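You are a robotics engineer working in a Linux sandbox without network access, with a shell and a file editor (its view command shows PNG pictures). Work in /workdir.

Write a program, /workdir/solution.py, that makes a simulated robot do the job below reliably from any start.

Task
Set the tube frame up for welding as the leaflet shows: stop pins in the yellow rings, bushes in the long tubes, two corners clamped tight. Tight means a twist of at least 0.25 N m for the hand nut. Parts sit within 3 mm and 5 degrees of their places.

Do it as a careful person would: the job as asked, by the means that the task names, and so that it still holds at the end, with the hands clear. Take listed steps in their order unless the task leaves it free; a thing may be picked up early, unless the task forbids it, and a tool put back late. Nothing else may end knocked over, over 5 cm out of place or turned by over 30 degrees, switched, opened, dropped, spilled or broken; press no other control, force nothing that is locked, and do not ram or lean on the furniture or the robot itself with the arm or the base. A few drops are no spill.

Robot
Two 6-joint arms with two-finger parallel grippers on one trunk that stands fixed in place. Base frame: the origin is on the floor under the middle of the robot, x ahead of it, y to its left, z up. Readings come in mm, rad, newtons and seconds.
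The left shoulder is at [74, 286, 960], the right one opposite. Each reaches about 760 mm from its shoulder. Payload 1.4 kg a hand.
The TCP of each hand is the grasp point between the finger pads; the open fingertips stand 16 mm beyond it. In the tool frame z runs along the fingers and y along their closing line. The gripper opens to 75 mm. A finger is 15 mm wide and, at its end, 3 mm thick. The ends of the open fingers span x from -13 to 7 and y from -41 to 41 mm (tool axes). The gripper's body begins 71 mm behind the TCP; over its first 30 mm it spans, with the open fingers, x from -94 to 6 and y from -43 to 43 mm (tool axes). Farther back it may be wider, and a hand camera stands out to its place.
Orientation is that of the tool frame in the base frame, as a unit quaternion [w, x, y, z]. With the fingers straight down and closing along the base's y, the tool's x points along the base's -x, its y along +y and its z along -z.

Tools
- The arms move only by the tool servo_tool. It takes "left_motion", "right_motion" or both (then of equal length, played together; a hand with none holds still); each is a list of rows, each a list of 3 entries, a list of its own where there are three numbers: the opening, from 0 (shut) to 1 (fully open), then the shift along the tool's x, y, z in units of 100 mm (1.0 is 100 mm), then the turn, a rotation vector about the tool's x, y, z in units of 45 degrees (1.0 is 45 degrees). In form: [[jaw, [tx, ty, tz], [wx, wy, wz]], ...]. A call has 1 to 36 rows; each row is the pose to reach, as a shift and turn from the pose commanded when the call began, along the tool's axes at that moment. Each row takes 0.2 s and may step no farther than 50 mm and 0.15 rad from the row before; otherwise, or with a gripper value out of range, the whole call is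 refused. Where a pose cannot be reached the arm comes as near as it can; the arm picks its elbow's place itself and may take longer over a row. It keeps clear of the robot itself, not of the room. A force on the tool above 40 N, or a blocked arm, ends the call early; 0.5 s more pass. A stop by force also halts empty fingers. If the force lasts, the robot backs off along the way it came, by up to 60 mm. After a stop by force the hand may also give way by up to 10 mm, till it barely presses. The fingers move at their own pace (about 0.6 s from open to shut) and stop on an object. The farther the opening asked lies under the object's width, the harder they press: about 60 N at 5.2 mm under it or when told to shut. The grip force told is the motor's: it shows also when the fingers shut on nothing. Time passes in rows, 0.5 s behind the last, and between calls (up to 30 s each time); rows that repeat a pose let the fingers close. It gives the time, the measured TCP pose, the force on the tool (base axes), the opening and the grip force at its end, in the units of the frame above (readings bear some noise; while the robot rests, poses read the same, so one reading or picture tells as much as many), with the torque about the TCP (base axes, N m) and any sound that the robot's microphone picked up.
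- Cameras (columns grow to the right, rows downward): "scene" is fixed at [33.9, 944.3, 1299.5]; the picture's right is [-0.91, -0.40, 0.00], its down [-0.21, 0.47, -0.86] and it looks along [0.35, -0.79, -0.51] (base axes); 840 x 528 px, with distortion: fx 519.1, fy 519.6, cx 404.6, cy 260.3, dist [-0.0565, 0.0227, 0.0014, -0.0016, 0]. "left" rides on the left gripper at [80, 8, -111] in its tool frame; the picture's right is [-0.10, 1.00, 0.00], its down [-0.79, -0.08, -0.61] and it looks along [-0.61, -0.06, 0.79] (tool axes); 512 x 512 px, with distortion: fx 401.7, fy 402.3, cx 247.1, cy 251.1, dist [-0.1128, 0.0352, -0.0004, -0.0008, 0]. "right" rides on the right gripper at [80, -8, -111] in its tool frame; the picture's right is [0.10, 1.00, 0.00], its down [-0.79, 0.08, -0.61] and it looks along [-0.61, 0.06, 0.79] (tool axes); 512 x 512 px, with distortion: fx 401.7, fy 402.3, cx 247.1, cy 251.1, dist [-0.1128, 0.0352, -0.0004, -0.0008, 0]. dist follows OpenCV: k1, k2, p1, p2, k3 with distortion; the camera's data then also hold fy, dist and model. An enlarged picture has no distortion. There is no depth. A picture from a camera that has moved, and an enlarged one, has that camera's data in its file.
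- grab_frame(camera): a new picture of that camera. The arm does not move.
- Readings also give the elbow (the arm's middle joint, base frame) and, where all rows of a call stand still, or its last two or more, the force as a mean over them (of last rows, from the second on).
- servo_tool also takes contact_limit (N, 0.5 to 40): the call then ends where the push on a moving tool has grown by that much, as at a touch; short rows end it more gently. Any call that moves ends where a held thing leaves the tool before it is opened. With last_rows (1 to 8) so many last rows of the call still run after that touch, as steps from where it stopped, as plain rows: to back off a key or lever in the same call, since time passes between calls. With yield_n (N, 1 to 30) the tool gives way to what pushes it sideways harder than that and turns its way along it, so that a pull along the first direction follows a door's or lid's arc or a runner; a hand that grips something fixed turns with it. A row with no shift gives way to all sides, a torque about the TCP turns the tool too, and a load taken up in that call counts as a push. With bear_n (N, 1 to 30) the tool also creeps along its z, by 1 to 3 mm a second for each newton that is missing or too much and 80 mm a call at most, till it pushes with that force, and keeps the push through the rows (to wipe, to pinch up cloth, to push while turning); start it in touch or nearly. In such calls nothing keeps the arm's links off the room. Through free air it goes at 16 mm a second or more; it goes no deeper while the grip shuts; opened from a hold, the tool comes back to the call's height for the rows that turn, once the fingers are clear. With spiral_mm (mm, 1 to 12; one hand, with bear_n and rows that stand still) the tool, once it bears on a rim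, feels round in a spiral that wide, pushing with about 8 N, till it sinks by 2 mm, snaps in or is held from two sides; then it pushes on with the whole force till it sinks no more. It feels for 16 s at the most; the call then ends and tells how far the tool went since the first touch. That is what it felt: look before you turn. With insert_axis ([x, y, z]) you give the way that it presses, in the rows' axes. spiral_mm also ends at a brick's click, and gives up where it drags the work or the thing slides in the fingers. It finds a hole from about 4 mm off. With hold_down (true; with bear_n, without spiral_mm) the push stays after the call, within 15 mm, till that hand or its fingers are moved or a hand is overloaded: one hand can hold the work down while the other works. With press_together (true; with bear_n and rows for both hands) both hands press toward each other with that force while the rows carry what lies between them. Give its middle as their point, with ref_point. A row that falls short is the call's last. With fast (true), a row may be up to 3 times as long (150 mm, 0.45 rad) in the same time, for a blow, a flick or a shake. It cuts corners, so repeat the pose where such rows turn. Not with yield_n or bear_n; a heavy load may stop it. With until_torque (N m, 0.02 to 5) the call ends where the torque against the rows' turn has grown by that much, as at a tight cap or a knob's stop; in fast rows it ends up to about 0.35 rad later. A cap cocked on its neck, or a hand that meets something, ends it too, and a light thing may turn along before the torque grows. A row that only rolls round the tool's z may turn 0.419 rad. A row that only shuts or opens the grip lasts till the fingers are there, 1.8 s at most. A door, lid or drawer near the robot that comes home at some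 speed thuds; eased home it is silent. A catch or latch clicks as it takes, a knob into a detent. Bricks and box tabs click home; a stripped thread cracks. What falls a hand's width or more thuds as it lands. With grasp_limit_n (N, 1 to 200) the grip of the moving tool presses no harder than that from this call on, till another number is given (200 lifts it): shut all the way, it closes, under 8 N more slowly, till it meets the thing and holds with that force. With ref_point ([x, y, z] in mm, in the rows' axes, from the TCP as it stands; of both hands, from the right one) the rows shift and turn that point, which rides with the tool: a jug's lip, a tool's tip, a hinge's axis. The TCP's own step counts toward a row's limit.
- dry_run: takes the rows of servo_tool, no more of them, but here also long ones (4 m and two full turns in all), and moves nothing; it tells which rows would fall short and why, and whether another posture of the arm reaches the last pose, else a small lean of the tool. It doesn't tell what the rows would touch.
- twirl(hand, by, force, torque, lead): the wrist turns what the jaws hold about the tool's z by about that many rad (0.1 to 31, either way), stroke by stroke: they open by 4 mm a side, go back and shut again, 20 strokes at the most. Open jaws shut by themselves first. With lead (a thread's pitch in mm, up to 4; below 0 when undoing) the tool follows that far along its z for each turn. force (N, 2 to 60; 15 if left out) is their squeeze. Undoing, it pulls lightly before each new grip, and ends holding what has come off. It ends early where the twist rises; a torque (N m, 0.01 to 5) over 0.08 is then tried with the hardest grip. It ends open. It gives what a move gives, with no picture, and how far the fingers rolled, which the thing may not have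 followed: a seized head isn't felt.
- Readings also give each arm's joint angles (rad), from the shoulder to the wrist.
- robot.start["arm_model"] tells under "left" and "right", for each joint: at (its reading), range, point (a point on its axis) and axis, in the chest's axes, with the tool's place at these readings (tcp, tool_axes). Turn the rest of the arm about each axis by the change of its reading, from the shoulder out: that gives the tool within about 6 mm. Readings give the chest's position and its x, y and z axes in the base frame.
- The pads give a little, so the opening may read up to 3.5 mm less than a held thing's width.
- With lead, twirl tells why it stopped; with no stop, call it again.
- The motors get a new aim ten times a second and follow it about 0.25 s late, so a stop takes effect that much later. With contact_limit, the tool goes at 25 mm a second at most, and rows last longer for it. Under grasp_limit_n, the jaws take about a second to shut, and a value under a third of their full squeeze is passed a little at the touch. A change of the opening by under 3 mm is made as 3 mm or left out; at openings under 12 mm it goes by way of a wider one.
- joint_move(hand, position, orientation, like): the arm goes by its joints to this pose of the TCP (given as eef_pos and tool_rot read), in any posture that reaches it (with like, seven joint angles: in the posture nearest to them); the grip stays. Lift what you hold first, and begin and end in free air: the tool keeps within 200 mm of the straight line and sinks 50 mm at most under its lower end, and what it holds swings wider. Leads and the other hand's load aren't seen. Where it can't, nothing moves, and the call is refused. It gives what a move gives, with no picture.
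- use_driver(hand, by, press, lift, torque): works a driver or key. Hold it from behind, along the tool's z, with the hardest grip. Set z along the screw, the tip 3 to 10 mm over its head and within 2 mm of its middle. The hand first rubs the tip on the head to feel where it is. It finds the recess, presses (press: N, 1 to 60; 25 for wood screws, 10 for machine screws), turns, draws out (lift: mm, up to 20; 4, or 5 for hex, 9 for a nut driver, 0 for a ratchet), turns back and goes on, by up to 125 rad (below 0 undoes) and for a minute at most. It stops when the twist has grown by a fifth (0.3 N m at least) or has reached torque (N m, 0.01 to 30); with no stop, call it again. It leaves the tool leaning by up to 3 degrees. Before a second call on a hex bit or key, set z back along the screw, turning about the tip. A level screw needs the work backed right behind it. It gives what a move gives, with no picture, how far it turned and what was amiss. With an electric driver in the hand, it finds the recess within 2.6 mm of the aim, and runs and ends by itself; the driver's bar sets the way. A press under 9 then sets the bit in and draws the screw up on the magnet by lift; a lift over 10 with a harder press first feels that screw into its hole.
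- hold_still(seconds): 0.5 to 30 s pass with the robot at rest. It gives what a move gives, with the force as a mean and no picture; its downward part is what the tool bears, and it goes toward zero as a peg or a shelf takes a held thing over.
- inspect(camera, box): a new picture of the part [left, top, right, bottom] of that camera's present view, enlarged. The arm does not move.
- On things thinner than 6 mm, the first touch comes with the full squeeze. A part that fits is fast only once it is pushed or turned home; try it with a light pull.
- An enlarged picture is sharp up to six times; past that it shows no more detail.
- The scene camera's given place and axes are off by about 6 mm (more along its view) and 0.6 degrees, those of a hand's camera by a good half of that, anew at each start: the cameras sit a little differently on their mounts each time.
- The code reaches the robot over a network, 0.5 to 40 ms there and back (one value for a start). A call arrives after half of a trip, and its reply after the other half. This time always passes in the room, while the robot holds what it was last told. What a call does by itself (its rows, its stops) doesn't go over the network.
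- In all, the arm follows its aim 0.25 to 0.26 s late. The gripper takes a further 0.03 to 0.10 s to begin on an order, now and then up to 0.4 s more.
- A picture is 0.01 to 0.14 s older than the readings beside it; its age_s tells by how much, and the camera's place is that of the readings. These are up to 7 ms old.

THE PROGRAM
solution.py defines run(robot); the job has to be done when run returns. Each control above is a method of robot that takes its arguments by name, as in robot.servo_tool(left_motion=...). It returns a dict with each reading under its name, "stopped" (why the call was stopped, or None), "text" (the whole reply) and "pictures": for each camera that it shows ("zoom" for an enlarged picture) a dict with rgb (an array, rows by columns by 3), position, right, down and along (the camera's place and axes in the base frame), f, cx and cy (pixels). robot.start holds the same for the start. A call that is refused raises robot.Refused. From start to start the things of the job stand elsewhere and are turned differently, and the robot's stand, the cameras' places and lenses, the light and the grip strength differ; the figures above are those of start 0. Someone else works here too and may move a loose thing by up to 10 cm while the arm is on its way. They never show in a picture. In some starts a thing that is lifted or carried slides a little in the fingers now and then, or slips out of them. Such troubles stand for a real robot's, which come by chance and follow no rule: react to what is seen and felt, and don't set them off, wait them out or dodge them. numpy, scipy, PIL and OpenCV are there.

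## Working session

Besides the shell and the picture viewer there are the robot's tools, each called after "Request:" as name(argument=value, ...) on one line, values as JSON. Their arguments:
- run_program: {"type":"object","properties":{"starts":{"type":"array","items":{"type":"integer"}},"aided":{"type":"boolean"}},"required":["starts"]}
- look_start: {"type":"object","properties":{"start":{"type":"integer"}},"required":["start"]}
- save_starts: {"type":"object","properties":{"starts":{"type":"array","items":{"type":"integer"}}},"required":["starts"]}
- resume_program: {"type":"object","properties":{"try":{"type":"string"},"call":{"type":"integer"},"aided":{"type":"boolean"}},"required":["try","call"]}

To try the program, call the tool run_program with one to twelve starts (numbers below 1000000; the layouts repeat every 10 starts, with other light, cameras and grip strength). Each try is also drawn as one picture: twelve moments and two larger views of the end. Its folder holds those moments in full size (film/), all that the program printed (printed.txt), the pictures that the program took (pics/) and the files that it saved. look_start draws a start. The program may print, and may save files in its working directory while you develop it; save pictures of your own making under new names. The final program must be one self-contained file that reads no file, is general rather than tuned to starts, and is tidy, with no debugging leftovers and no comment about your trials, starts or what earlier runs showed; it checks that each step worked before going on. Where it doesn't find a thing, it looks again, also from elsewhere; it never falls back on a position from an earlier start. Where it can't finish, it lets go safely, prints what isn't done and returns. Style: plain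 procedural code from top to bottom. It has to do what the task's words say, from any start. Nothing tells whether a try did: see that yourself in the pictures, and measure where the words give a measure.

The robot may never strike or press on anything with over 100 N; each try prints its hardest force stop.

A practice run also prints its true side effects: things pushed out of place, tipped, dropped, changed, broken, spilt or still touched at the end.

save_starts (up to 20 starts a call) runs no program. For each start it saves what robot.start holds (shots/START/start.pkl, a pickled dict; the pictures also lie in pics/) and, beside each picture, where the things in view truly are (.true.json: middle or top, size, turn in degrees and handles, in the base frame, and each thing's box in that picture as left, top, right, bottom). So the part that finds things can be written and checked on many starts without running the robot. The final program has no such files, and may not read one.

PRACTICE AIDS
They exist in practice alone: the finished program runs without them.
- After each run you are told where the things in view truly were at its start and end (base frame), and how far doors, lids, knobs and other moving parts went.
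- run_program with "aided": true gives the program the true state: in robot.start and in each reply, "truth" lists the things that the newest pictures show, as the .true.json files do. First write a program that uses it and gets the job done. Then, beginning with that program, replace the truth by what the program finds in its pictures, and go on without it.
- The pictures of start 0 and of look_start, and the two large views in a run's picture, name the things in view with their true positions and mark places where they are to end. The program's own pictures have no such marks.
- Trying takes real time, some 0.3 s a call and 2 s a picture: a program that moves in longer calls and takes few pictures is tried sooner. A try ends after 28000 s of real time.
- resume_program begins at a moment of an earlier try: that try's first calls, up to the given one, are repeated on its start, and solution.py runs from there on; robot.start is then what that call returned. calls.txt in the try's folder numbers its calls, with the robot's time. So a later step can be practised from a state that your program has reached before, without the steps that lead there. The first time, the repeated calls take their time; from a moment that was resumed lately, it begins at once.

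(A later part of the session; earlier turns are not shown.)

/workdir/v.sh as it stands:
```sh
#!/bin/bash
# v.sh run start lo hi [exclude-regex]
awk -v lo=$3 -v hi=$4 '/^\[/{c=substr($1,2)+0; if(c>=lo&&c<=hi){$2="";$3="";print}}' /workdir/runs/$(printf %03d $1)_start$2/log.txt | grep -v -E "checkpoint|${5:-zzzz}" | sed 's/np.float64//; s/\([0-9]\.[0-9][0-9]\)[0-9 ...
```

```bash
cd /workdir && ./v.sh 34 105 270 700 'trim|settled|sight' 200 | head -60; cat src/p5*.py
```

```text
[272 PUT pin 0.78 [-0. -0. 0.] [ 0.59 0.1 -0.55]
[272 MOVE pin [ 204.2 -287.45 -13.5 ] [ 0. -100.] right 4.2 [30/0>29/0 gaps [8, 8]]
[276 seen pin 0.96 [-0. -0. 0.] [ 0.18 0.56 -1.1 ]
[279 closed 22.8 [ 0.01 0.4 -0.9 -0.1 -0.13 0.5 ]
[282 REPLY | stopped in row 12 (right hand): the held thing left the tool; the commanded pose is now the measured one
[282 MISHAP the right arm stopped: stopped in row 12 (right hand): the held thing left the tool; the commanded pose is now the measured one
[308 REVIEWED 8 {'pin': 1} [('pin', (0.98), array([ 100., -100., 2.]), array([0., 0., 1.]))]
[308 SEARCH pin []
[379 MOVE pin [ 44.15 157.14 20.5 ] [100. 100.] left 2.1 [9/0>9/0 gaps [8, 8]]
[381 seen pin 0.66 [-0. -0. -0.] [-2.06 3.02 -2.17]
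[385 closed 0.0 [-4.61 -0.63 -2.13 -0.22 1.83 0. ]
[385 MISHAP the fingers did not close on a pin
[420 REVIEWED 13 {'pin': 1} [('pin', (0.98), array([ 100., -100., 2.]), array([0., 0., 1.]))]
[420 SEARCH pin []
[490 SEARCH pin []
[549 SEARCH pin []
[626 SEARCH pin []
[695 memory 326 cpu 332.73 real 1962.84
BEARERS = ('rack', 'long tube', 'short tube')


def radius_of(kind):
    return length(np.vstack(SHAPES[kind]['solids'])[:, :2]).max()


def best_views(views, kind, T, heights, count=3):
    views = [view for view in views if length(view['camera'][:3, 3] - T[:3, 3]) < 700
             and abs(pixels(view, T[None, :3, 3]) - 280).max() < 400]
    worth = np.array([outline(view, kind, T, heights)[3] / length(view['camera'][:3, 3] - T[:3, 3]) ** 2
                      for view in views])
    return [views[index] for index in np.argsort(-worth)[:count] if worth[index] > 0.12 * worth.max()]


def slide(views, kind, T, offsets, step, heights):
    """The best of the poses that the offsets make of T, and how well it fits all the views."""
    total, count = np.zeros(len(offsets)), 10.0
    for view in views:
        points, normals, tints, _ = outline(view, kind, T, heights)
        if len(points):
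            every = slice(None, None, 1 + len(points) // 70)
            uv = pixels(view, points[every] + offsets[:, None])
            gap = max(1.5, 0.8 * step * view['K'][0, 0] / length(view['camera'][:3, 3] - T[:3, 3]))
            total += (contrast(view, uv, normals[every], tints[every], gap) * visible(view, uv)).sum(1)
            count += uv.shape[1]
    return total.max() / count, shift(offsets[total.argmax()]) @ T


def square(radius, step, first=X, second=Y):
    line = np.arange(-round(radius / step), round(radius / step) + 1) * step
    return (line[:, None, None] * first + line[:, None] * second).reshape(-1, 3)


def doubt_of(kind, T, across, height):
    """The spread for a part that rests on something and may be shifted and turned on it."""
    round_part = SHAPES[kind]['period'] == 0 and abs(T[2, 2]) > 0.9
    return [across, across, height, 1e-4, 1e-4, 1e-4 if round_part else 3 / radius_of(kind)]


def spot_again(view, thing):
    """Like locate for one close view, which may be a flat one: there a wrong height looks like a long way off."""
    kind, T, heights = thing['kind'], thing['T'], height_map(STATE['things'], [thing])
    ray = unit(T[:3, 3] - view['camera'][:3, 3])
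    across = unit(np.cross(ray, Z))
    up = np.cross(across, ray)
    T = slide([view], kind, T, square(8, 2, across, up * [1, 1, 0.3] / (up ** 2 @ [1, 1, 0.3])), 2, heights)[1]
    T = refine([view], kind, T, shift(T[:3, 3]), doubt_of(kind, T, 2, 1.1), heights)
    return match(view, kind, T, heights)[0], T


def ends_fit(views, thing):
    """How well the ends and the hole of a long part fit. Its sides fit no worse when it has slid along its length."""
    kind, T, fits = thing['kind'], thing['T'], [np.ones(4)]
    for view in views if span_of(kind) else []:
        points, normals, tints, _ = outline(view, kind, T, height_map(STATE['things'], [thing]))
        uv = pixels(view, points)
        runs = pixels(view, points + T[:3, 0]) - uv
        crosswise = abs((runs * normals).sum(1)) > 0.3 * length(runs)
        fits.append(contrast(view, uv[crosswise], normals[crosswise], tints[crosswise], 2))
    return np.concatenate(fits).mean()


def locate(views, kind, guesses, radius, heights):
    """The part's pose near one of the guesses, each a (bonus, pose), and its score of about 1 for a clear fit."""
    views = best_views(views, kind, guesses[0][1], heights)
    if not views:
        return 0.0, guesses[0][1]
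    slid = sorted(((bonus, *slide(views, kind, T, square(radius, 3), 3, heights)) for bonus, T in guesses),
                  key=lambda found: -found[0] - found[1])
    results = []
    for bonus, _, T in slid[:4]:
        fits = [refine([view], kind, T, shift(T[:3, 3]), doubt_of(kind, T, 2.5, 0.7), heights) for view in views]
        scores, shown = np.array([match(view, kind, fit, heights) for view, fit in zip(views, fits)]).T
        best = fits[np.argmax(scores * np.minimum(shown, 0.7) - 0.03 * np.arange(len(fits)))]
        best[2, 3] = T[2, 3]
        results.append((bonus + scores @ shown / (shown.sum() + 0.08), bonus, best))
    score, bonus, T = max(results, key=lambda found: found[0])
    return score - bonus, T


def ways_to_rest(kind, spot, yaw, support):
    """Guesses for a part seen at the spot; yaw is known for long parts only. Rare ways have a malus."""
    shape, guesses = SHAPES[kind], []
    rests = shape['rests'] + [(0, shape['rests'][0][1] - shape['shank'])] if 'shank' in shape and support > TABLE \
        else shape['rests']
    for roll, middle in rests:
        if radius_of(kind) > 40:
            yaws = yaw + np.add.outer([0, np.pi][:shape['period'] // 180], np.array([-4, 0, 4]) / radius_of(kind))
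        else:
            yaws = np.arange(0, max(shape['period'], 1) if roll % 180 == 0 else 360, 15) * DEG
        bonus = 0 if roll == 0 or ('shank' in shape and roll < 180) else -0.08
        guesses += [(bonus, shift([*spot[:2], support + middle]) @ spin(Z, angle) @ spin(X, roll * DEG))
                    for angle in yaws.ravel()]
    return guesses


def propped(kind, T, heights):
    """The pose in which a long part comes to rest on what lies beneath it, when it is let down over T."""
    pitch, roll, _ = box(range(-42, 43, 2), range(-40, 41, 5), (0,)).T * DEG
    side = np.pi / 2 * round(np.arctan2(T[2, 1], T[2, 2]) / (np.pi / 2))
    poses = shift(T[:3, 3]) @ spin(Z, yaw_of(T)) @ spin(Y, pitch) @ spin(X, side + roll)
    lifts = overlap(heights, poses, part_points(kind), 0)
    return shift(lifts.min() * Z) @ poses[lifts.argmin()]


def locate_propped(views, kind, spot, yaw, heights):
    """Like locate, for a long part that has fallen across something."""
    finds = []
    for flip, (roll, _) in itertools.product(range(0, SHAPES[kind]['period'], 180), SHAPES[kind]['rests']):
        T = shift(spot) @ spin(Z, yaw + flip * DEG) @ spin(X, roll * DEG)
        near = best_views(views, kind, T, None, 4)
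        if not near:
            return 0.0, T
        for radius in (21, 9):
            T = slide(near, kind, propped(kind, T, heights), square(radius, 3), 3, heights)[1]
        T = refine(near, kind, T, T, [4, 3, 3, 0.15, 0.06, 0.04], heights, (8, 6, 4, 3, 2))
        finds.append(locate(near, kind, [(0, T)], 3, heights))
    return max(finds, key=lambda found: found[0])


def likeness(rgb, seen, kind):
    """How much each cell of a top view, 3 mm wide, looks like the part."""
    shape, grey = SHAPES[kind], rgb @ BRIGHT
    hue, colourful, _ = cv2.split(cv2.cvtColor(np.maximum(rgb, 1), cv2.COLOR_RGB2HSV))
    if shape['hue'] is not None:
        return np.exp(-(((hue - shape['hue'] + 180) % 360 - 180) / 14) ** 2) * np.clip(colourful * 5 - 1.5, 0, 1)
    if kind == 'pin':
        ground = cv2.morphologyEx((grey * seen).astype(np.float32), cv2.MORPH_CLOSE, disc(8))
        return np.clip((1 - grey / (ground + 1) - 0.1) / 0.3, 0, 1) * np.clip(4 - colourful * 7, 0, 1)
    ground = cv2.morphologyEx(np.where(seen, grey, 255).astype(np.float32), cv2.MORPH_OPEN, disc(8))
    return np.clip((grey / (ground + 1) - 1.05) / 0.25, 0, 1) * np.clip(3 - colourful * 7, 0, 1)


def top_view(views, kind, cells, bearers=None):
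    """The likeness of each cell, over all the views. Given the heights of the bearers, the tubes among them and the
    plate's holes are blotted out, since they make a tube that lies across them hard to tell."""
    total, weight = np.zeros(cells.shape[:2]), 0.02
    for view in views:
        uv, ray = pixels(view, cells), view['camera'][:3, 3] - cells
        seen = visible(view, uv) & (length(ray) < 700)
        if seen.any():
            worth, rgb, clear = seen * (300 / length(ray)) ** 3, colours_at(view, uv), True
            if bearers is not None:
                rgb = cv2.morphologyEx(rgb, cv2.MORPH_CLOSE, disc(3))
                clear = height_at(bearers, cells + ray * (25 - cells[..., 2:]) / ray[..., 2:]) < 20
            total, weight = total + worth * clear * likeness(rgb, seen, kind), weight + worth
    return (total / weight).astype(np.float32)


def stencil(kind, yaw):
    """A filter for top views that answers to the part's shape against a ground unlike it."""
    size = int(radius_of(kind) / 3) + 6
    inside = np.zeros((2 * size + 1,) * 2, np.float32)
    corners = carry(spin(Z, yaw), np.vstack(SHAPES[kind]['solids']))[:, :2] / 3 + size
    cv2.fillConvexPoly(inside, cv2.convexHull(np.round(corners).astype(np.int32)), 1)
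    rim = cv2.dilate(inside, np.ones((9, 9))) - cv2.dilate(inside, np.ones((3, 3)))
    weights = inside / inside.sum() - 0.7 * rim / rim.sum()
    if kind == 'washer':
        weights[size - 1:size + 2, size - 1:size + 2] -= 0.5 / 9
    return weights


def likely_spots(views, kind, near, within, fallen=False):
    """Places whose look from above resembles the part, the best first, as (spot, yaw, support). A fallen part may
    lie at any height."""
    xs, ys = np.arange(-270, 420, 3.0), np.arange(-690, 690, 3.0)
    cells = np.stack(np.broadcast_arrays(xs, ys[:, None], 0.0), -1)
    bearers = height_map([thing for thing in STATE['things'] if thing['kind'] in BEARERS])
    level, cover, peaks = height_at(bearers, cells), height_at(height_map(STATE['things']), cells), []
    yaws = np.arange(0, np.pi, 5 / radius_of(kind)) if span_of(kind) else np.zeros(1)
    for support in (TABLE, -17.0, 0.0, 13.0, 25.0) if fallen else (TABLE, 0.0, 25.0):
        if fallen:
            level = np.full(cover.shape, support)
            borne = (cover < support + 26) & (support < widen(cover, int(radius_of(kind) / 3) + 6) + 3)
        else:
            borne = (abs(level - support) < 6) & (cover < level + 2)
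        borne &= length(cells[..., :2] - near[:2]) < within
        if not borne.any():
            continue
        top = support + (24 if 'shank' in SHAPES[kind] else 2 * SHAPES[kind]['rests'][0][1])
        picture = top_view(views, kind, cells + top * Z, bearers if fallen and 'tube' in kind else None)
        answers = np.array([cv2.filter2D(picture, -1, stencil(kind, yaw)) for yaw in yaws])
        answer = answers.max(0) * borne
        answer[(cells[..., 0] < -215) | (abs(cells[..., 1]) > 620)] *= 0.4
        for _ in range(80):
            row, column = at = np.unravel_index(answer.argmax(), answer.shape)
            if answer[at] < 0.1:
                break
            peaks.append((answer[at], cells[at], yaws[answers[:, row, column].argmax()], level[at]))
            answer[max(0, row - 6):row + 7, max(0, column - 6):column + 7] = 0
    return [peak[1:] for peak in sorted(peaks, key=lambda peak: -peak[0])]


def resting_finds(views, kind, near, within):
    """Fits of the part, one by one, at the likely spots where it would rest flat on the table or on a bearer."""
    for spot, yaw, support in likely_spots(views, kind, near, within)[:70 if kind == 'pin' else 20]:
        heights = height_map(STATE['things'])
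        if height_at(heights, spot) <= support + 8:
            score, T = locate(views, kind, ways_to_rest(kind, spot, yaw, support), 21, heights)
            thing = part(kind, T, score=score)
            sunk = height_at(heights, T[:3, 3]) - np.vstack(solids_of(thing))[:, 2].min()
            if -4 < sunk < 4 + SHAPES[kind].get('shank', 0) * (support > TABLE and T[2, 2] > 0.9):
                yield thing


def fallen_finds(views, kind, near, within):
    """Fits of a long part that may have fallen across others, the best first. As the edges of those can pass for
    its sides, its ends have to fit too."""
    heights, ranked = height_map(STATE['things']), []
    finds = [(0.05, thing) for thing in resting_finds(views, kind, near, within)]
    for spot, yaw, _ in likely_spots(views, kind, near, within, True)[:12]:
        score, T = locate_propped(views, kind, spot, yaw, heights)
        finds.append((0, part(kind, T, score=score)))
    for bonus, thing in finds:
        ends = ends_fit(best_views(views, kind, thing['T'], heights, 5), thing)
        ranked.append((bonus + thing['score'] + 0.4 * ends, dict(thing, score=min(thing['score'], 0.35 + 0.6 * ends))))
    return [thing for _, thing in sorted(ranked, key=lambda one: -one[0])]


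def has_its_colour(views, thing):
    """Whether a find is grey or coloured as its kind is. A bush has nearly the outline of a pin."""
    kind, T, colours = thing['kind'], thing['T'], [np.ones((1, 3))]
    for view in best_views(views, kind, T, None):
        uv = pixels(view, carry(T, 0.6 * part_points(kind)))
        colours.append(colours_at(view, uv)[visible(view, uv)])
    rgb = np.median(np.vstack(colours), 0)
    return np.ptp(rgb) < 0.38 * rgb.max() if SHAPES[kind]['hue'] is None else np.ptp(rgb) > 0.2 * rgb.max()


def times_missed(T):
    """How often a close look or a grasp has found nothing at this place."""
    return sum(length(place - T[:3, 3]) < 14 for place in STATE['empty'])


def has_room(thing, others):
    """Whether a find lies clear of the other things, rather than being one of them over again."""
    beneath = height_at(height_map(others), carry(thing['T'], 0.7 * part_points(thing['kind'])))
    return np.median(beneath) < thing['T'][2, 3] + (5 if 'shank' in SHAPES[thing['kind']] else 2)


def discover(views, kind, wanted, near, within, sure):
    """Add up to the wanted number of clear finds of this kind to the things. Gives the doubtful ones, best first.
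    A find counts for less at a place that has proved empty."""
    things, unsure, doubtful = STATE['things'], [], []
    finds = fallen_finds if span_of(kind) and 'table' in STATE else resting_finds
    for thing in finds(views, kind, near, within):
        thing['score'] -= 0.08 * times_missed(thing['T'])
        if thing['score'] < 0.55 or not has_its_colour(views, thing) or not has_room(thing, things):
            continue
        if thing['score'] < sure:
            unsure.append(thing)
            continue
        things.append(thing)
        wanted -= 1
        if not wanted:
            return []
    for thing in sorted(unsure, key=lambda thing: -thing['score']):
        if has_room(thing, things + doubtful):
            doubtful.append(thing)
    return doubtful


def mitre_misfits(views, tube, following, slides, heights):
    """For each pair of slides of two tubes along their lengths: how badly that fits the dark gap at their corner."""
    ends = [carry(one['T'], SHAPES[one['kind']]['solids'][0][corners]).mean(0)
            for one, corners in ((tube, [0, 3]), (following, [1, 2]))]
    across = unit((tube['T'] + following['T'])[:3, 0])
    first, second = slides[:, None] / 2 ** 0.5, (ends[1] - ends[0]) @ across + slides / 2 ** 0.5
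    offsets, misfits = np.arange(-11, 11.1, 0.25), 2 * (first - second).clip(0) ** 2
    points = ends[0] + np.outer(offsets, across) + np.outer(np.arange(-11, 12, 2), np.cross(Z, across))[:, None]
    for view in views:
        uv, blur = pixels(view, points), 1.3 * length(view['camera'][:3, 3] - ends[0]) / view['K'][0, 0]
        rows = (visible(view, uv) & in_sight(view, points, heights))[:, 16:-16].all(1)
        if rows.sum() > 2:
            grey = np.median(colours_at(view, uv[rows]) @ BRIGHT, 0)
            dark = 1 - grey / cv2.morphologyEx(grey[None], cv2.MORPH_CLOSE, np.ones((1, 41), np.uint8))[0]
            opens, closes = (np.tanh((offsets - edge[..., None]) / blur) for edge in (first, second))
            gap = (opens - closes).clip(0) / 2
            depth = np.clip(gap @ dark / ((gap ** 2).sum(-1) + 1e-9), 0.45, 0.9)
            misfits = misfits + ((dark - depth[..., None] * gap)[..., 12:-12] ** 2).sum(-1) / blur
    return misfits


def fit_mitres(views, tubes):
    """In the closed frame a tube's end looks like its neighbour's, so the four are slid to fit the gaps together."""
    tubes = sorted(tubes, key=lambda tube: -yaw_of(tube['T']))
    for tube in tubes:
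        tube['T'] = tube['T'] @ shift(inverse(tube['T'])[0, 3] * X)
    slides, heights = np.arange(-7.5, 7.6, 0.3), height_map(STATE['things'], tubes)
    a, b, c, d = (np.float32(mitre_misfits(views, tube, following, slides, heights) + 0.001 * slides ** 2)
                  for tube, following in zip(tubes, tubes[1:] + tubes[:1]))
    totals = a[:, :, None, None] + b[:, :, None] + c + d.T[:, None, None]
    for tube, index in zip(tubes, np.unravel_index(totals.argmin(), totals.shape)):
        tube['T'] = tube['T'] @ shift(slides[index] * X)


def find_leaflet(views):
    T = shift([220, 0, TABLE + 6])
    views = best_views(views, 'leaflet', T, None, 6)
    for radius, step, yaws in ((130, 12, np.arange(-28, 29, 4)), (12, 3, np.arange(-3, 4))):
        score, T = max((slide(views, 'leaflet', T @ spin(Z, yaw * DEG), square(radius, step), step, None)
                        for yaw in yaws), key=lambda found: found[0])
    return [part('leaflet', T, score=score)] if score > 0.4 else []
```

View /workdir/runs/034_start105/film.png

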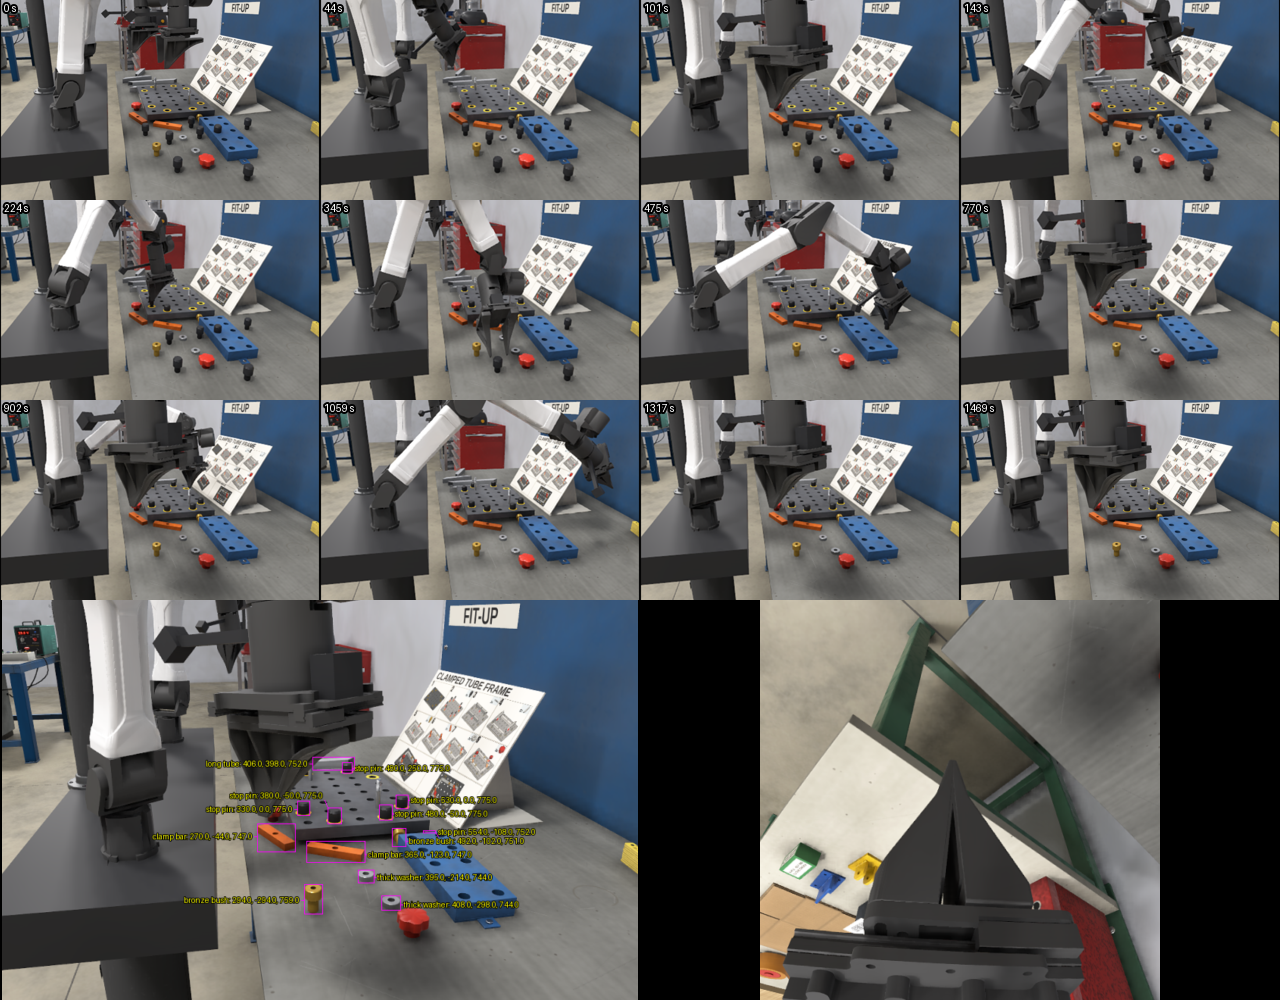

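```bash
cd /workdir; cat lib.py; wc -l src/*.py; cat src/p5*.py
```

```text
import pickle,json,glob,time,sys,os
for _f in sorted(glob.glob('/workdir/src/p*.py')): exec(compile(open(_f).read(),_f,'exec'))
np.set_printoptions(precision=2,suppress=True,linewidth=220)
def tcp(r,h):
    w,x,y,z=r[h+'_tool_rot'];T=shift(r[h+'_eef_pos']);T[:3,:3]=Rotation.from_quat([x,y,z,w]).as_matrix();return T
def mk(p,R):
    T=shift(p);T[:3,:3]=R;return T
def load(f):
    p=json.load(open(f+'.json'));p['rgb']=cv2.imread(f+'.png')[...,::-1].copy();return p
def readcam(p):
    R=np.stack([p['right'],p['down'],p['along']],1);u,_,v=np.linalg.svd(R);return mk(p['position'],u@v)
def truth(s):
    T={}
    for c in('scene','left','right'):
        for t in json.load(open(f'/workdir/shots/{s}/pics/000_{c}.true.json'))['things']: T[(t['name'],tuple(t['centre']))]=t
    return list(T.values())
def kind_of(n): return n if 'tube' in n else n.split()[-1]
def tile(ims,nc,sc=1):
    ims=[cv2.resize(np.clip(i,0,255).astype(np.uint8),None,fx=sc,fy=sc,interpolation=cv2.INTER_AREA if sc<1 else cv2.INTER_CUBIC) for i in ims]
    H=max(i.shape[0] for i in ims);W=max(i.shape[1] for i in ims);o=np.zeros((H*((len(ims)+nc-1)//nc),W*nc,3),np.uint8)
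    for k,i in enumerate(ims):o[k//nc*H:k//nc*H+i.shape[0],k%nc*W:k%nc*W+i.shape[1]]=i if i.ndim==3 else i[...,None]
    return o[...,::-1]
def loadv(s):
    S,V=pickle.load(open(f'/tmp/v{s}.pkl','rb'));STATE.clear();STATE.update(S)
    return V
def mosaic(V,z,x0=-420,x1=420,y0=-760,y1=760,cell=1.5,best=True):
    xs=np.arange(x1,x0,-cell);ys=np.arange(y1,y0,-cell);P=np.stack(np.broadcast_arrays(xs[:,None],ys[None],z+0.),-1);acc=0;W=0
    for v in V:
        uv=pixels(v,P);d=P-v['camera'][:3,3];w=visible(v,uv)*(-d[...,2]/length(d))**(12 if best else 1)*(d@v['camera'][:3,2]>0)
        acc=acc+w[...,None]*colours_at(v,uv);W=W+w
    return acc/np.maximum(W,1e-12)[...,None]
PLATE={0:(480,100),1:(380,-200),2:(530,50),3:(480,100),4:(530,50),5:(430,100),6:(480,100),7:(380,-200),8:(480,100),9:(530,50)}
def draw(v,kind,T,heights=None,im=None,sc=1,col=(0,255,0)):
    p,n,t,_=outline(v,kind,T,heights)
    for a in pixels(v,p): cv2.circle(im,tuple(np.round(((a+.5)*sc-.5)*16).astype(int)),12,col,-1,cv2.LINE_AA,4)
def crop(v,kind,T,heights=None,size=150,mm=None):
    c=pixels(v,T[None,:3,3])[0];r=v['K'][0,0]*(mm or np.abs(np.vstack(SHAPES[kind]['solids'])).max()*1.3+8)/length(T[:3,3]-v['camera'][:3,3]);s=size/2/r
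    M=np.array([[s,0,size/2-s*c[0]],[0,s,size/2-s*c[1]]]);im=np.clip(255*(np.maximum(cv2.warpAffine(v['rgb']/FINE,M,(size,size),flags=cv2.INTER_CUBIC),0)/255)**.7,0,255).astype(np.uint8)
    p,n,t,_=outline(v,kind,T,heights)
    for a in pixels(v,p): cv2.circle(im,tuple(np.round((M@[*a,1])*16).astype(int).tolist()),10,(0,255,0),-1,cv2.LINE_AA,4)
    return im
def fileview(f,h='right',width=75):
    p=load(f);return make_view(h,p,unchain(inverse(shoulder(h))@readcam(p)@inverse(MOUNT[h])),0.,width)
def snap_to(v,k,T0,H=None,r=12,gap=3.):
    p,n,ti,_=outline(v,k,T0,H);d=np.stack(np.meshgrid(np.arange(-r,r+.1,1.),np.arange(-r,r+.1,1.),[0]),-1).reshape(-1,3)
    return shift(d[contrast(v,pixels(v,p+d[:,None]),n,ti,gap).mean(1).argmax()])@T0
def rundir(n,s): return '/workdir/runs/%03d_start%d'%(n,s)
def getstate(n,s,call=None):
    f=sorted(glob.glob(rundir(n,s)+'/state_*.pkl'))
    f=f[-1] if call is None else [g for g in f if int(g[-8:-4])<=call][-1]
    STATE.clear();STATE.update(pickle.load(open(f,'rb')));return int(f[-8:-4])
def getlog(n,s):
    L=pickle.load(open(rundir(n,s)+'/log.pkl','rb'))
    for i,v in enumerate(L['views']): v.setdefault('index',i+1-len(L['views']))
    return L
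def getview(n,s,lv):
    f=sorted([g for g in glob.glob(rundir(n,s)+'/pics/*.png') if '/000_' not in g],key=lambda g:int(os.path.basename(g).split('_')[0]))[lv['index']-1][:-4]
    v=make_view(lv['hand'],load(f),lv['q'],lv['drive'],lv['width']);v['call']=lv['call'];v['model']=v['camera'];v['logged']=lv['camera'];return v
def versus(s,things):
    TR=truth(s%10);o={}
    for p in things:
        k=p['kind'];tr=[t for t in TR if kind_of(t['name'])==k];c=p['T'][:3,3]+[*PLATE[s%10],774];t=min(tr,key=lambda t:length(t['centre']-c)) if tr else None
        e=length(t['centre']-c) if t else 99
        o.setdefault(k,[]).append('%.2f:%s%s'%(p.get('score',0),'%.0f'%e if e<20 else '(%d,%d)'%tuple(p['T'][:2,3]),'' if p['T'][2,2]>.9 else 'L%.1f'%p['T'][2,2])+('!' if e<20 and (t['tilt']>5)!=(p['T'][2,2]<.9) else ''))
    return ' | '.join(k[:5]+' '+' '.join(v) for k,v in o.items())
def getviews(n,s,lo=0,hi=10**6):
    V=[]
    for lv in getlog(n,s)['views']:
        if lo<=lv['call']<=hi: v=getview(n,s,lv);v['camera']=v['logged'];V.append(v)
    return V
def pic(v): return np.clip(255*(np.maximum(v['rgb']/FINE,0)/255)**.7,0,255).astype(np.uint8)
_getstate=getstate
def getstate(n,s,call=None):
    c=_getstate(n,s,call)
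    if 'table' in STATE and not isinstance(STATE['table'],tuple): STATE['table']=STATE['table'][:,0].min(0),STATE['table'][:,0].max(0)
    return c
_getstate2=getstate
def getstate(n,s,call=None):
    c=_getstate2(n,s,call);STATE.setdefault('empty',[]);STATE.setdefault('drags',[]);return c
def describe(m):
    f = lambda T: '%d/%d' % (np.degrees(np.arccos(np.clip(-(T @ m['grasp']['tool'])[2, 2], -1, 1))) * -np.sign((T @ m['grasp']['tool'])[2, 0] + 1e-6), np.degrees(np.arcsin(np.clip((T @ m['grasp']['tool'])[2, 1], -1, 1))))
    return '%s %.1f [%s>%s gaps %s]' % (m['hand'], m['cost'], f(m['taken']), f(m['left']), m['gaps']) + ' ROUGH %d' % m['grasp']['width'] * int(m['grasp']['rough'])
    77 src/p0_head.py
   111 src/p1_arm.py
    80 src/p2_shapes.py
   218 src/p3_see.py
   146 src/p4_fit.py
   306 src/p5_search.py
   376 src/p6_plan.py
   272 src/p7_move.py
   174 src/p8_look.py
   636 src/p9_job.py
  2396 total
BEARERS = ('rack', 'long tube', 'short tube')


def radius_of(kind):
    return length(np.vstack(SHAPES[kind]['solids'])[:, :2]).max()


def best_views(views, kind, T, heights, count=3):
    views = [view for view in views if length(view['camera'][:3, 3] - T[:3, 3]) < 700
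             and abs(pixels(view, T[None, :3, 3]) - 280).max() < 400]
    worth = np.array([outline(view, kind, T, heights)[3] / length(view['camera'][:3, 3] - T[:3, 3]) ** 2
                      for view in views])
    return [views[index] for index in np.argsort(-worth)[:count] if worth[index] > 0.12 * worth.max()]


def slide(views, kind, T, offsets, step, heights):
    """The best of the poses that the offsets make of T, and how well it fits all the views."""
    total, count = np.zeros(len(offsets)), 10.0
    for view in views:
        points, normals, tints, _ = outline(view, kind, T, heights)
        if len(points):
            every = slice(None, None, 1 + len(points) // 70)
            uv = pixels(view, points[every] + offsets[:, None])
            gap = max(1.5, 0.8 * step * view['K'][0, 0] / length(view['camera'][:3, 3] - T[:3, 3]))
            total += (contrast(view, uv, normals[every], tints[every], gap) * visible(view, uv)).sum(1)
            count += uv.shape[1]
    return total.max() / count, shift(offsets[total.argmax()]) @ T


def square(radius, step, first=X, second=Y):
    line = np.arange(-round(radius / step), round(radius / step) + 1) * step
    return (line[:, None, None] * first + line[:, None] * second).reshape(-1, 3)


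def doubt_of(kind, T, across, height):
    """The spread for a part that rests on something and may be shifted and turned on it."""
    round_part = SHAPES[kind]['period'] == 0 and abs(T[2, 2]) > 0.9
    return [across, across, height, 1e-4, 1e-4, 1e-4 if round_part else 3 / radius_of(kind)]


def spot_again(view, thing):
    """Like locate for one close view, which may be a flat one: there a wrong height looks like a long way off."""
    kind, T, heights = thing['kind'], thing['T'], height_map(STATE['things'], [thing])
    ray = unit(T[:3, 3] - view['camera'][:3, 3])
    across = unit(np.cross(ray, Z))
    up = np.cross(across, ray)
    T = slide([view], kind, T, square(8, 2, across, up * [1, 1, 0.3] / (up ** 2 @ [1, 1, 0.3])), 2, heights)[1]
    T = refine([view], kind, T, shift(T[:3, 3]), doubt_of(kind, T, 2, 1.1), heights)
    return match(view, kind, T, heights)[0], T


def ends_fit(views, thing):
    """How well the ends and the hole of a long part fit. Its sides fit no worse when it has slid along its length."""
    kind, T, fits = thing['kind'], thing['T'], [np.ones(4)]
    for view in views if span_of(kind) else []:
        points, normals, tints, _ = outline(view, kind, T, height_map(STATE['things'], [thing]))
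        uv = pixels(view, points)
        runs = pixels(view, points + T[:3, 0]) - uv
        crosswise = abs((runs * normals).sum(1)) > 0.3 * length(runs)
        fits.append(contrast(view, uv[crosswise], normals[crosswise], tints[crosswise], 2))
    return np.concatenate(fits).mean()


def locate(views, kind, guesses, radius, heights):
    """The part's pose near one of the guesses, each a (bonus, pose), and its score of about 1 for a clear fit."""
    views = best_views(views, kind, guesses[0][1], heights)
    if not views:
        return 0.0, guesses[0][1]
    slid = sorted(((bonus, *slide(views, kind, T, square(radius, 3), 3, heights)) for bonus, T in guesses),
                  key=lambda found: -found[0] - found[1])
    results = []
    for bonus, _, T in slid[:4]:
        fits = [refine([view], kind, T, shift(T[:3, 3]), doubt_of(kind, T, 2.5, 0.7), heights) for view in views]
        scores, shown = np.array([match(view, kind, fit, heights) for view, fit in zip(views, fits)]).T
        best = fits[np.argmax(scores * np.minimum(shown, 0.7) - 0.03 * np.arange(len(fits)))]
        best[2, 3] = T[2, 3]
        results.append((bonus + scores @ shown / (shown.sum() + 0.08), bonus, best))
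    score, bonus, T = max(results, key=lambda found: found[0])
    return score - bonus, T


def ways_to_rest(kind, spot, yaw, support):
    """Guesses for a part seen at the spot; yaw is known for long parts only. Rare ways have a malus."""
    shape, guesses = SHAPES[kind], []
    rests = shape['rests'] + [(0, shape['rests'][0][1] - shape['shank'])] if 'shank' in shape and support > TABLE \
        else shape['rests']
    for roll, middle in rests:
        if radius_of(kind) > 40:
            yaws = yaw + np.add.outer([0, np.pi][:shape['period'] // 180], np.array([-4, 0, 4]) / radius_of(kind))
        else:
            yaws = np.arange(0, max(shape['period'], 1) if roll % 180 == 0 else 360, 15) * DEG
        bonus = 0 if roll == 0 or ('shank' in shape and roll < 180) else -0.08
        guesses += [(bonus, shift([*spot[:2], support + middle]) @ spin(Z, angle) @ spin(X, roll * DEG))
                    for angle in yaws.ravel()]
    return guesses


def propped(kind, T, heights):
    """The pose in which a long part comes to rest on what lies beneath it, when it is let down over T."""
    pitch, roll, _ = box(range(-42, 43, 2), range(-40, 41, 5), (0,)).T * DEG
    side = np.pi / 2 * round(np.arctan2(T[2, 1], T[2, 2]) / (np.pi / 2))
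    poses = shift(T[:3, 3]) @ spin(Z, yaw_of(T)) @ spin(Y, pitch) @ spin(X, side + roll)
    lifts = overlap(heights, poses, part_points(kind), 0)
    return shift(lifts.min() * Z) @ poses[lifts.argmin()]


def locate_propped(views, kind, spot, yaw, heights):
    """Like locate, for a long part that has fallen across something."""
    finds = []
    for flip, (roll, _) in itertools.product(range(0, SHAPES[kind]['period'], 180), SHAPES[kind]['rests']):
        T = shift(spot) @ spin(Z, yaw + flip * DEG) @ spin(X, roll * DEG)
        near = best_views(views, kind, T, None, 4)
        if not near:
            return 0.0, T
        for radius in (21, 9):
            T = slide(near, kind, propped(kind, T, heights), square(radius, 3), 3, heights)[1]
        T = refine(near, kind, T, T, [4, 3, 3, 0.15, 0.06, 0.04], heights, (8, 6, 4, 3, 2))
        finds.append(locate(near, kind, [(0, T)], 3, heights))
    return max(finds, key=lambda found: found[0])


def likeness(rgb, seen, kind):
    """How much each cell of a top view, 3 mm wide, looks like the part."""
    shape, grey = SHAPES[kind], rgb @ BRIGHT
    hue, colourful, _ = cv2.split(cv2.cvtColor(np.maximum(rgb, 1), cv2.COLOR_RGB2HSV))
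    if shape['hue'] is not None:
        return np.exp(-(((hue - shape['hue'] + 180) % 360 - 180) / 14) ** 2) * np.clip(colourful * 5 - 1.5, 0, 1)
    if kind == 'pin':
        ground = cv2.morphologyEx((grey * seen).astype(np.float32), cv2.MORPH_CLOSE, disc(8))
        return np.clip((1 - grey / (ground + 1) - 0.1) / 0.3, 0, 1) * np.clip(4 - colourful * 7, 0, 1)
    ground = cv2.morphologyEx(np.where(seen, grey, 255).astype(np.float32), cv2.MORPH_OPEN, disc(8))
    return np.clip((grey / (ground + 1) - 1.05) / 0.25, 0, 1) * np.clip(3 - colourful * 7, 0, 1)


def top_view(views, kind, cells, bearers=None):
    """The likeness of each cell, over all the views. Given the heights of the bearers, the tubes among them and the
    plate's holes are blotted out, since they make a tube that lies across them hard to tell."""
    total, weight = np.zeros(cells.shape[:2]), 0.02
    for view in views:
        uv, ray = pixels(view, cells), view['camera'][:3, 3] - cells
        seen = visible(view, uv) & (length(ray) < 700)
        if seen.any():
            worth, rgb, clear = seen * (300 / length(ray)) ** 3, colours_at(view, uv), True
            if bearers is not None:
                rgb = cv2.morphologyEx(rgb, cv2.MORPH_CLOSE, disc(3))
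                clear = height_at(bearers, cells + ray * (25 - cells[..., 2:]) / ray[..., 2:]) < 20
            total, weight = total + worth * clear * likeness(rgb, seen, kind), weight + worth
    return (total / weight).astype(np.float32)


def stencil(kind, yaw):
    """A filter for top views that answers to the part's shape against a ground unlike it."""
    size = int(radius_of(kind) / 3) + 6
    inside = np.zeros((2 * size + 1,) * 2, np.float32)
    corners = carry(spin(Z, yaw), np.vstack(SHAPES[kind]['solids']))[:, :2] / 3 + size
    cv2.fillConvexPoly(inside, cv2.convexHull(np.round(corners).astype(np.int32)), 1)
    rim = cv2.dilate(inside, np.ones((9, 9))) - cv2.dilate(inside, np.ones((3, 3)))
    weights = inside / inside.sum() - 0.7 * rim / rim.sum()
    if kind == 'washer':
        weights[size - 1:size + 2, size - 1:size + 2] -= 0.5 / 9
    return weights


def likely_spots(views, kind, near, within, fallen=False):
    """Places whose look from above resembles the part, the best first, as (spot, yaw, support). A fallen part may
    lie at any height."""
    xs, ys = np.arange(-270, 420, 3.0), np.arange(-690, 690, 3.0)
    cells = np.stack(np.broadcast_arrays(xs, ys[:, None], 0.0), -1)
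    bearers = height_map([thing for thing in STATE['things'] if thing['kind'] in BEARERS])
    level, cover, peaks = height_at(bearers, cells), height_at(height_map(STATE['things']), cells), []
    yaws = np.arange(0, np.pi, 5 / radius_of(kind)) if span_of(kind) else np.zeros(1)
    for support in (TABLE, -17.0, 0.0, 13.0, 25.0) if fallen else (TABLE, 0.0, 25.0):
        if fallen:
            level = np.full(cover.shape, support)
            borne = (cover < support + 26) & (support < widen(cover, int(radius_of(kind) / 3) + 6) + 3)
        else:
            borne = (abs(level - support) < 6) & (cover < level + 2)
        borne &= length(cells[..., :2] - near[:2]) < within
        if not borne.any():
            continue
        top = support + (24 if 'shank' in SHAPES[kind] else 2 * SHAPES[kind]['rests'][0][1])
        picture = top_view(views, kind, cells + top * Z, bearers if fallen and 'tube' in kind else None)
        answers = np.array([cv2.filter2D(picture, -1, stencil(kind, yaw)) for yaw in yaws])
        answer = answers.max(0) * borne
        answer[(cells[..., 0] < -215) | (abs(cells[..., 1]) > 620)] *= 0.4
        for _ in range(80):
            row, column = at = np.unravel_index(answer.argmax(), answer.shape)
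            if answer[at] < 0.1:
                break
            peaks.append((answer[at], cells[at], yaws[answers[:, row, column].argmax()], level[at]))
            answer[max(0, row - 6):row + 7, max(0, column - 6):column + 7] = 0
    return [peak[1:] for peak in sorted(peaks, key=lambda peak: -peak[0])]


def resting_finds(views, kind, near, within):
    """Fits of the part, one by one, at the likely spots where it would rest flat on the table or on a bearer."""
    for spot, yaw, support in likely_spots(views, kind, near, within)[:70 if kind == 'pin' else 20]:
        heights = height_map(STATE['things'])
        if height_at(heights, spot) <= support + 8:
            score, T = locate(views, kind, ways_to_rest(kind, spot, yaw, support), 21, heights)
            thing = part(kind, T, score=score)
            sunk = height_at(heights, T[:3, 3]) - np.vstack(solids_of(thing))[:, 2].min()
            if -4 < sunk < 4 + SHAPES[kind].get('shank', 0) * (support > TABLE and T[2, 2] > 0.9):
                yield thing


def fallen_finds(views, kind, near, within):
    """Fits of a long part that may have fallen across others, the best first. As the edges of those can pass for
    its sides, its ends have to fit too."""
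    heights, ranked = height_map(STATE['things']), []
    finds = [(0.05, thing) for thing in resting_finds(views, kind, near, within)]
    for spot, yaw, _ in likely_spots(views, kind, near, within, True)[:12]:
        score, T = locate_propped(views, kind, spot, yaw, heights)
        finds.append((0, part(kind, T, score=score)))
    for bonus, thing in finds:
        ends = ends_fit(best_views(views, kind, thing['T'], heights, 5), thing)
        ranked.append((bonus + thing['score'] + 0.4 * ends, dict(thing, score=min(thing['score'], 0.35 + 0.6 * ends))))
    return [thing for _, thing in sorted(ranked, key=lambda one: -one[0])]


def has_its_colour(views, thing):
    """Whether a find is grey or coloured as its kind is. A bush has nearly the outline of a pin."""
    kind, T, colours = thing['kind'], thing['T'], [np.ones((1, 3))]
    for view in best_views(views, kind, T, None):
        uv = pixels(view, carry(T, 0.6 * part_points(kind)))
        colours.append(colours_at(view, uv)[visible(view, uv)])
    rgb = np.median(np.vstack(colours), 0)
    return np.ptp(rgb) < 0.38 * rgb.max() if SHAPES[kind]['hue'] is None else np.ptp(rgb) > 0.2 * rgb.max()


def times_missed(T):
    """How often a close look or a grasp has found nothing at this place."""
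    return sum(length(place - T[:3, 3]) < 14 for place in STATE['empty'])


def has_room(thing, others):
    """Whether a find lies clear of the other things, rather than being one of them over again."""
    beneath = height_at(height_map(others), carry(thing['T'], 0.7 * part_points(thing['kind'])))
    return np.median(beneath) < thing['T'][2, 3] + (5 if 'shank' in SHAPES[thing['kind']] else 2)


def discover(views, kind, wanted, near, within, sure):
    """Add up to the wanted number of clear finds of this kind to the things. Gives the doubtful ones, best first.
    A find counts for less at a place that has proved empty."""
    things, unsure, doubtful = STATE['things'], [], []
    finds = fallen_finds if span_of(kind) and 'table' in STATE else resting_finds
    for thing in finds(views, kind, near, within):
        thing['score'] -= 0.08 * times_missed(thing['T'])
        if thing['score'] < 0.55 or not has_its_colour(views, thing) or not has_room(thing, things):
            continue
        if thing['score'] < sure:
            unsure.append(thing)
            continue
        things.append(thing)
        wanted -= 1
        if not wanted:
            return []
    for thing in sorted(unsure, key=lambda thing: -thing['score']):
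        if has_room(thing, things + doubtful):
            doubtful.append(thing)
    return doubtful


def mitre_misfits(views, tube, following, slides, heights):
    """For each pair of slides of two tubes along their lengths: how badly that fits the dark gap at their corner."""
    ends = [carry(one['T'], SHAPES[one['kind']]['solids'][0][corners]).mean(0)
            for one, corners in ((tube, [0, 3]), (following, [1, 2]))]
    across = unit((tube['T'] + following['T'])[:3, 0])
    first, second = slides[:, None] / 2 ** 0.5, (ends[1] - ends[0]) @ across + slides / 2 ** 0.5
    offsets, misfits = np.arange(-11, 11.1, 0.25), 2 * (first - second).clip(0) ** 2
    points = ends[0] + np.outer(offsets, across) + np.outer(np.arange(-11, 12, 2), np.cross(Z, across))[:, None]
    for view in views:
        uv, blur = pixels(view, points), 1.3 * length(view['camera'][:3, 3] - ends[0]) / view['K'][0, 0]
        rows = (visible(view, uv) & in_sight(view, points, heights))[:, 16:-16].all(1)
        if rows.sum() > 2:
            grey = np.median(colours_at(view, uv[rows]) @ BRIGHT, 0)
            dark = 1 - grey / cv2.morphologyEx(grey[None], cv2.MORPH_CLOSE, np.ones((1, 41), np.uint8))[0]
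            opens, closes = (np.tanh((offsets - edge[..., None]) / blur) for edge in (first, second))
            gap = (opens - closes).clip(0) / 2
            depth = np.clip(gap @ dark / ((gap ** 2).sum(-1) + 1e-9), 0.45, 0.9)
            misfits = misfits + ((dark - depth[..., None] * gap)[..., 12:-12] ** 2).sum(-1) / blur
    return misfits


def fit_mitres(views, tubes):
    """In the closed frame a tube's end looks like its neighbour's, so the four are slid to fit the gaps together."""
    tubes = sorted(tubes, key=lambda tube: -yaw_of(tube['T']))
    for tube in tubes:
        tube['T'] = tube['T'] @ shift(inverse(tube['T'])[0, 3] * X)
    slides, heights = np.arange(-7.5, 7.6, 0.3), height_map(STATE['things'], tubes)
    a, b, c, d = (np.float32(mitre_misfits(views, tube, following, slides, heights) + 0.001 * slides ** 2)
                  for tube, following in zip(tubes, tubes[1:] + tubes[:1]))
    totals = a[:, :, None, None] + b[:, :, None] + c + d.T[:, None, None]
    for tube, index in zip(tubes, np.unravel_index(totals.argmin(), totals.shape)):
        tube['T'] = tube['T'] @ shift(slides[index] * X)


def find_leaflet(views):
    T = shift([220, 0, TABLE + 6])
    views = best_views(views, 'leaflet', T, None, 6)
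    for radius, step, yaws in ((130, 12, np.arange(-28, 29, 4)), (12, 3, np.arange(-3, 4))):
        score, T = max((slide(views, 'leaflet', T @ spin(Z, yaw * DEG), square(radius, step), step, None)
                        for yaw in yaws), key=lambda found: found[0])
    return [part('leaflet', T, score=score)] if score > 0.4 else []
```

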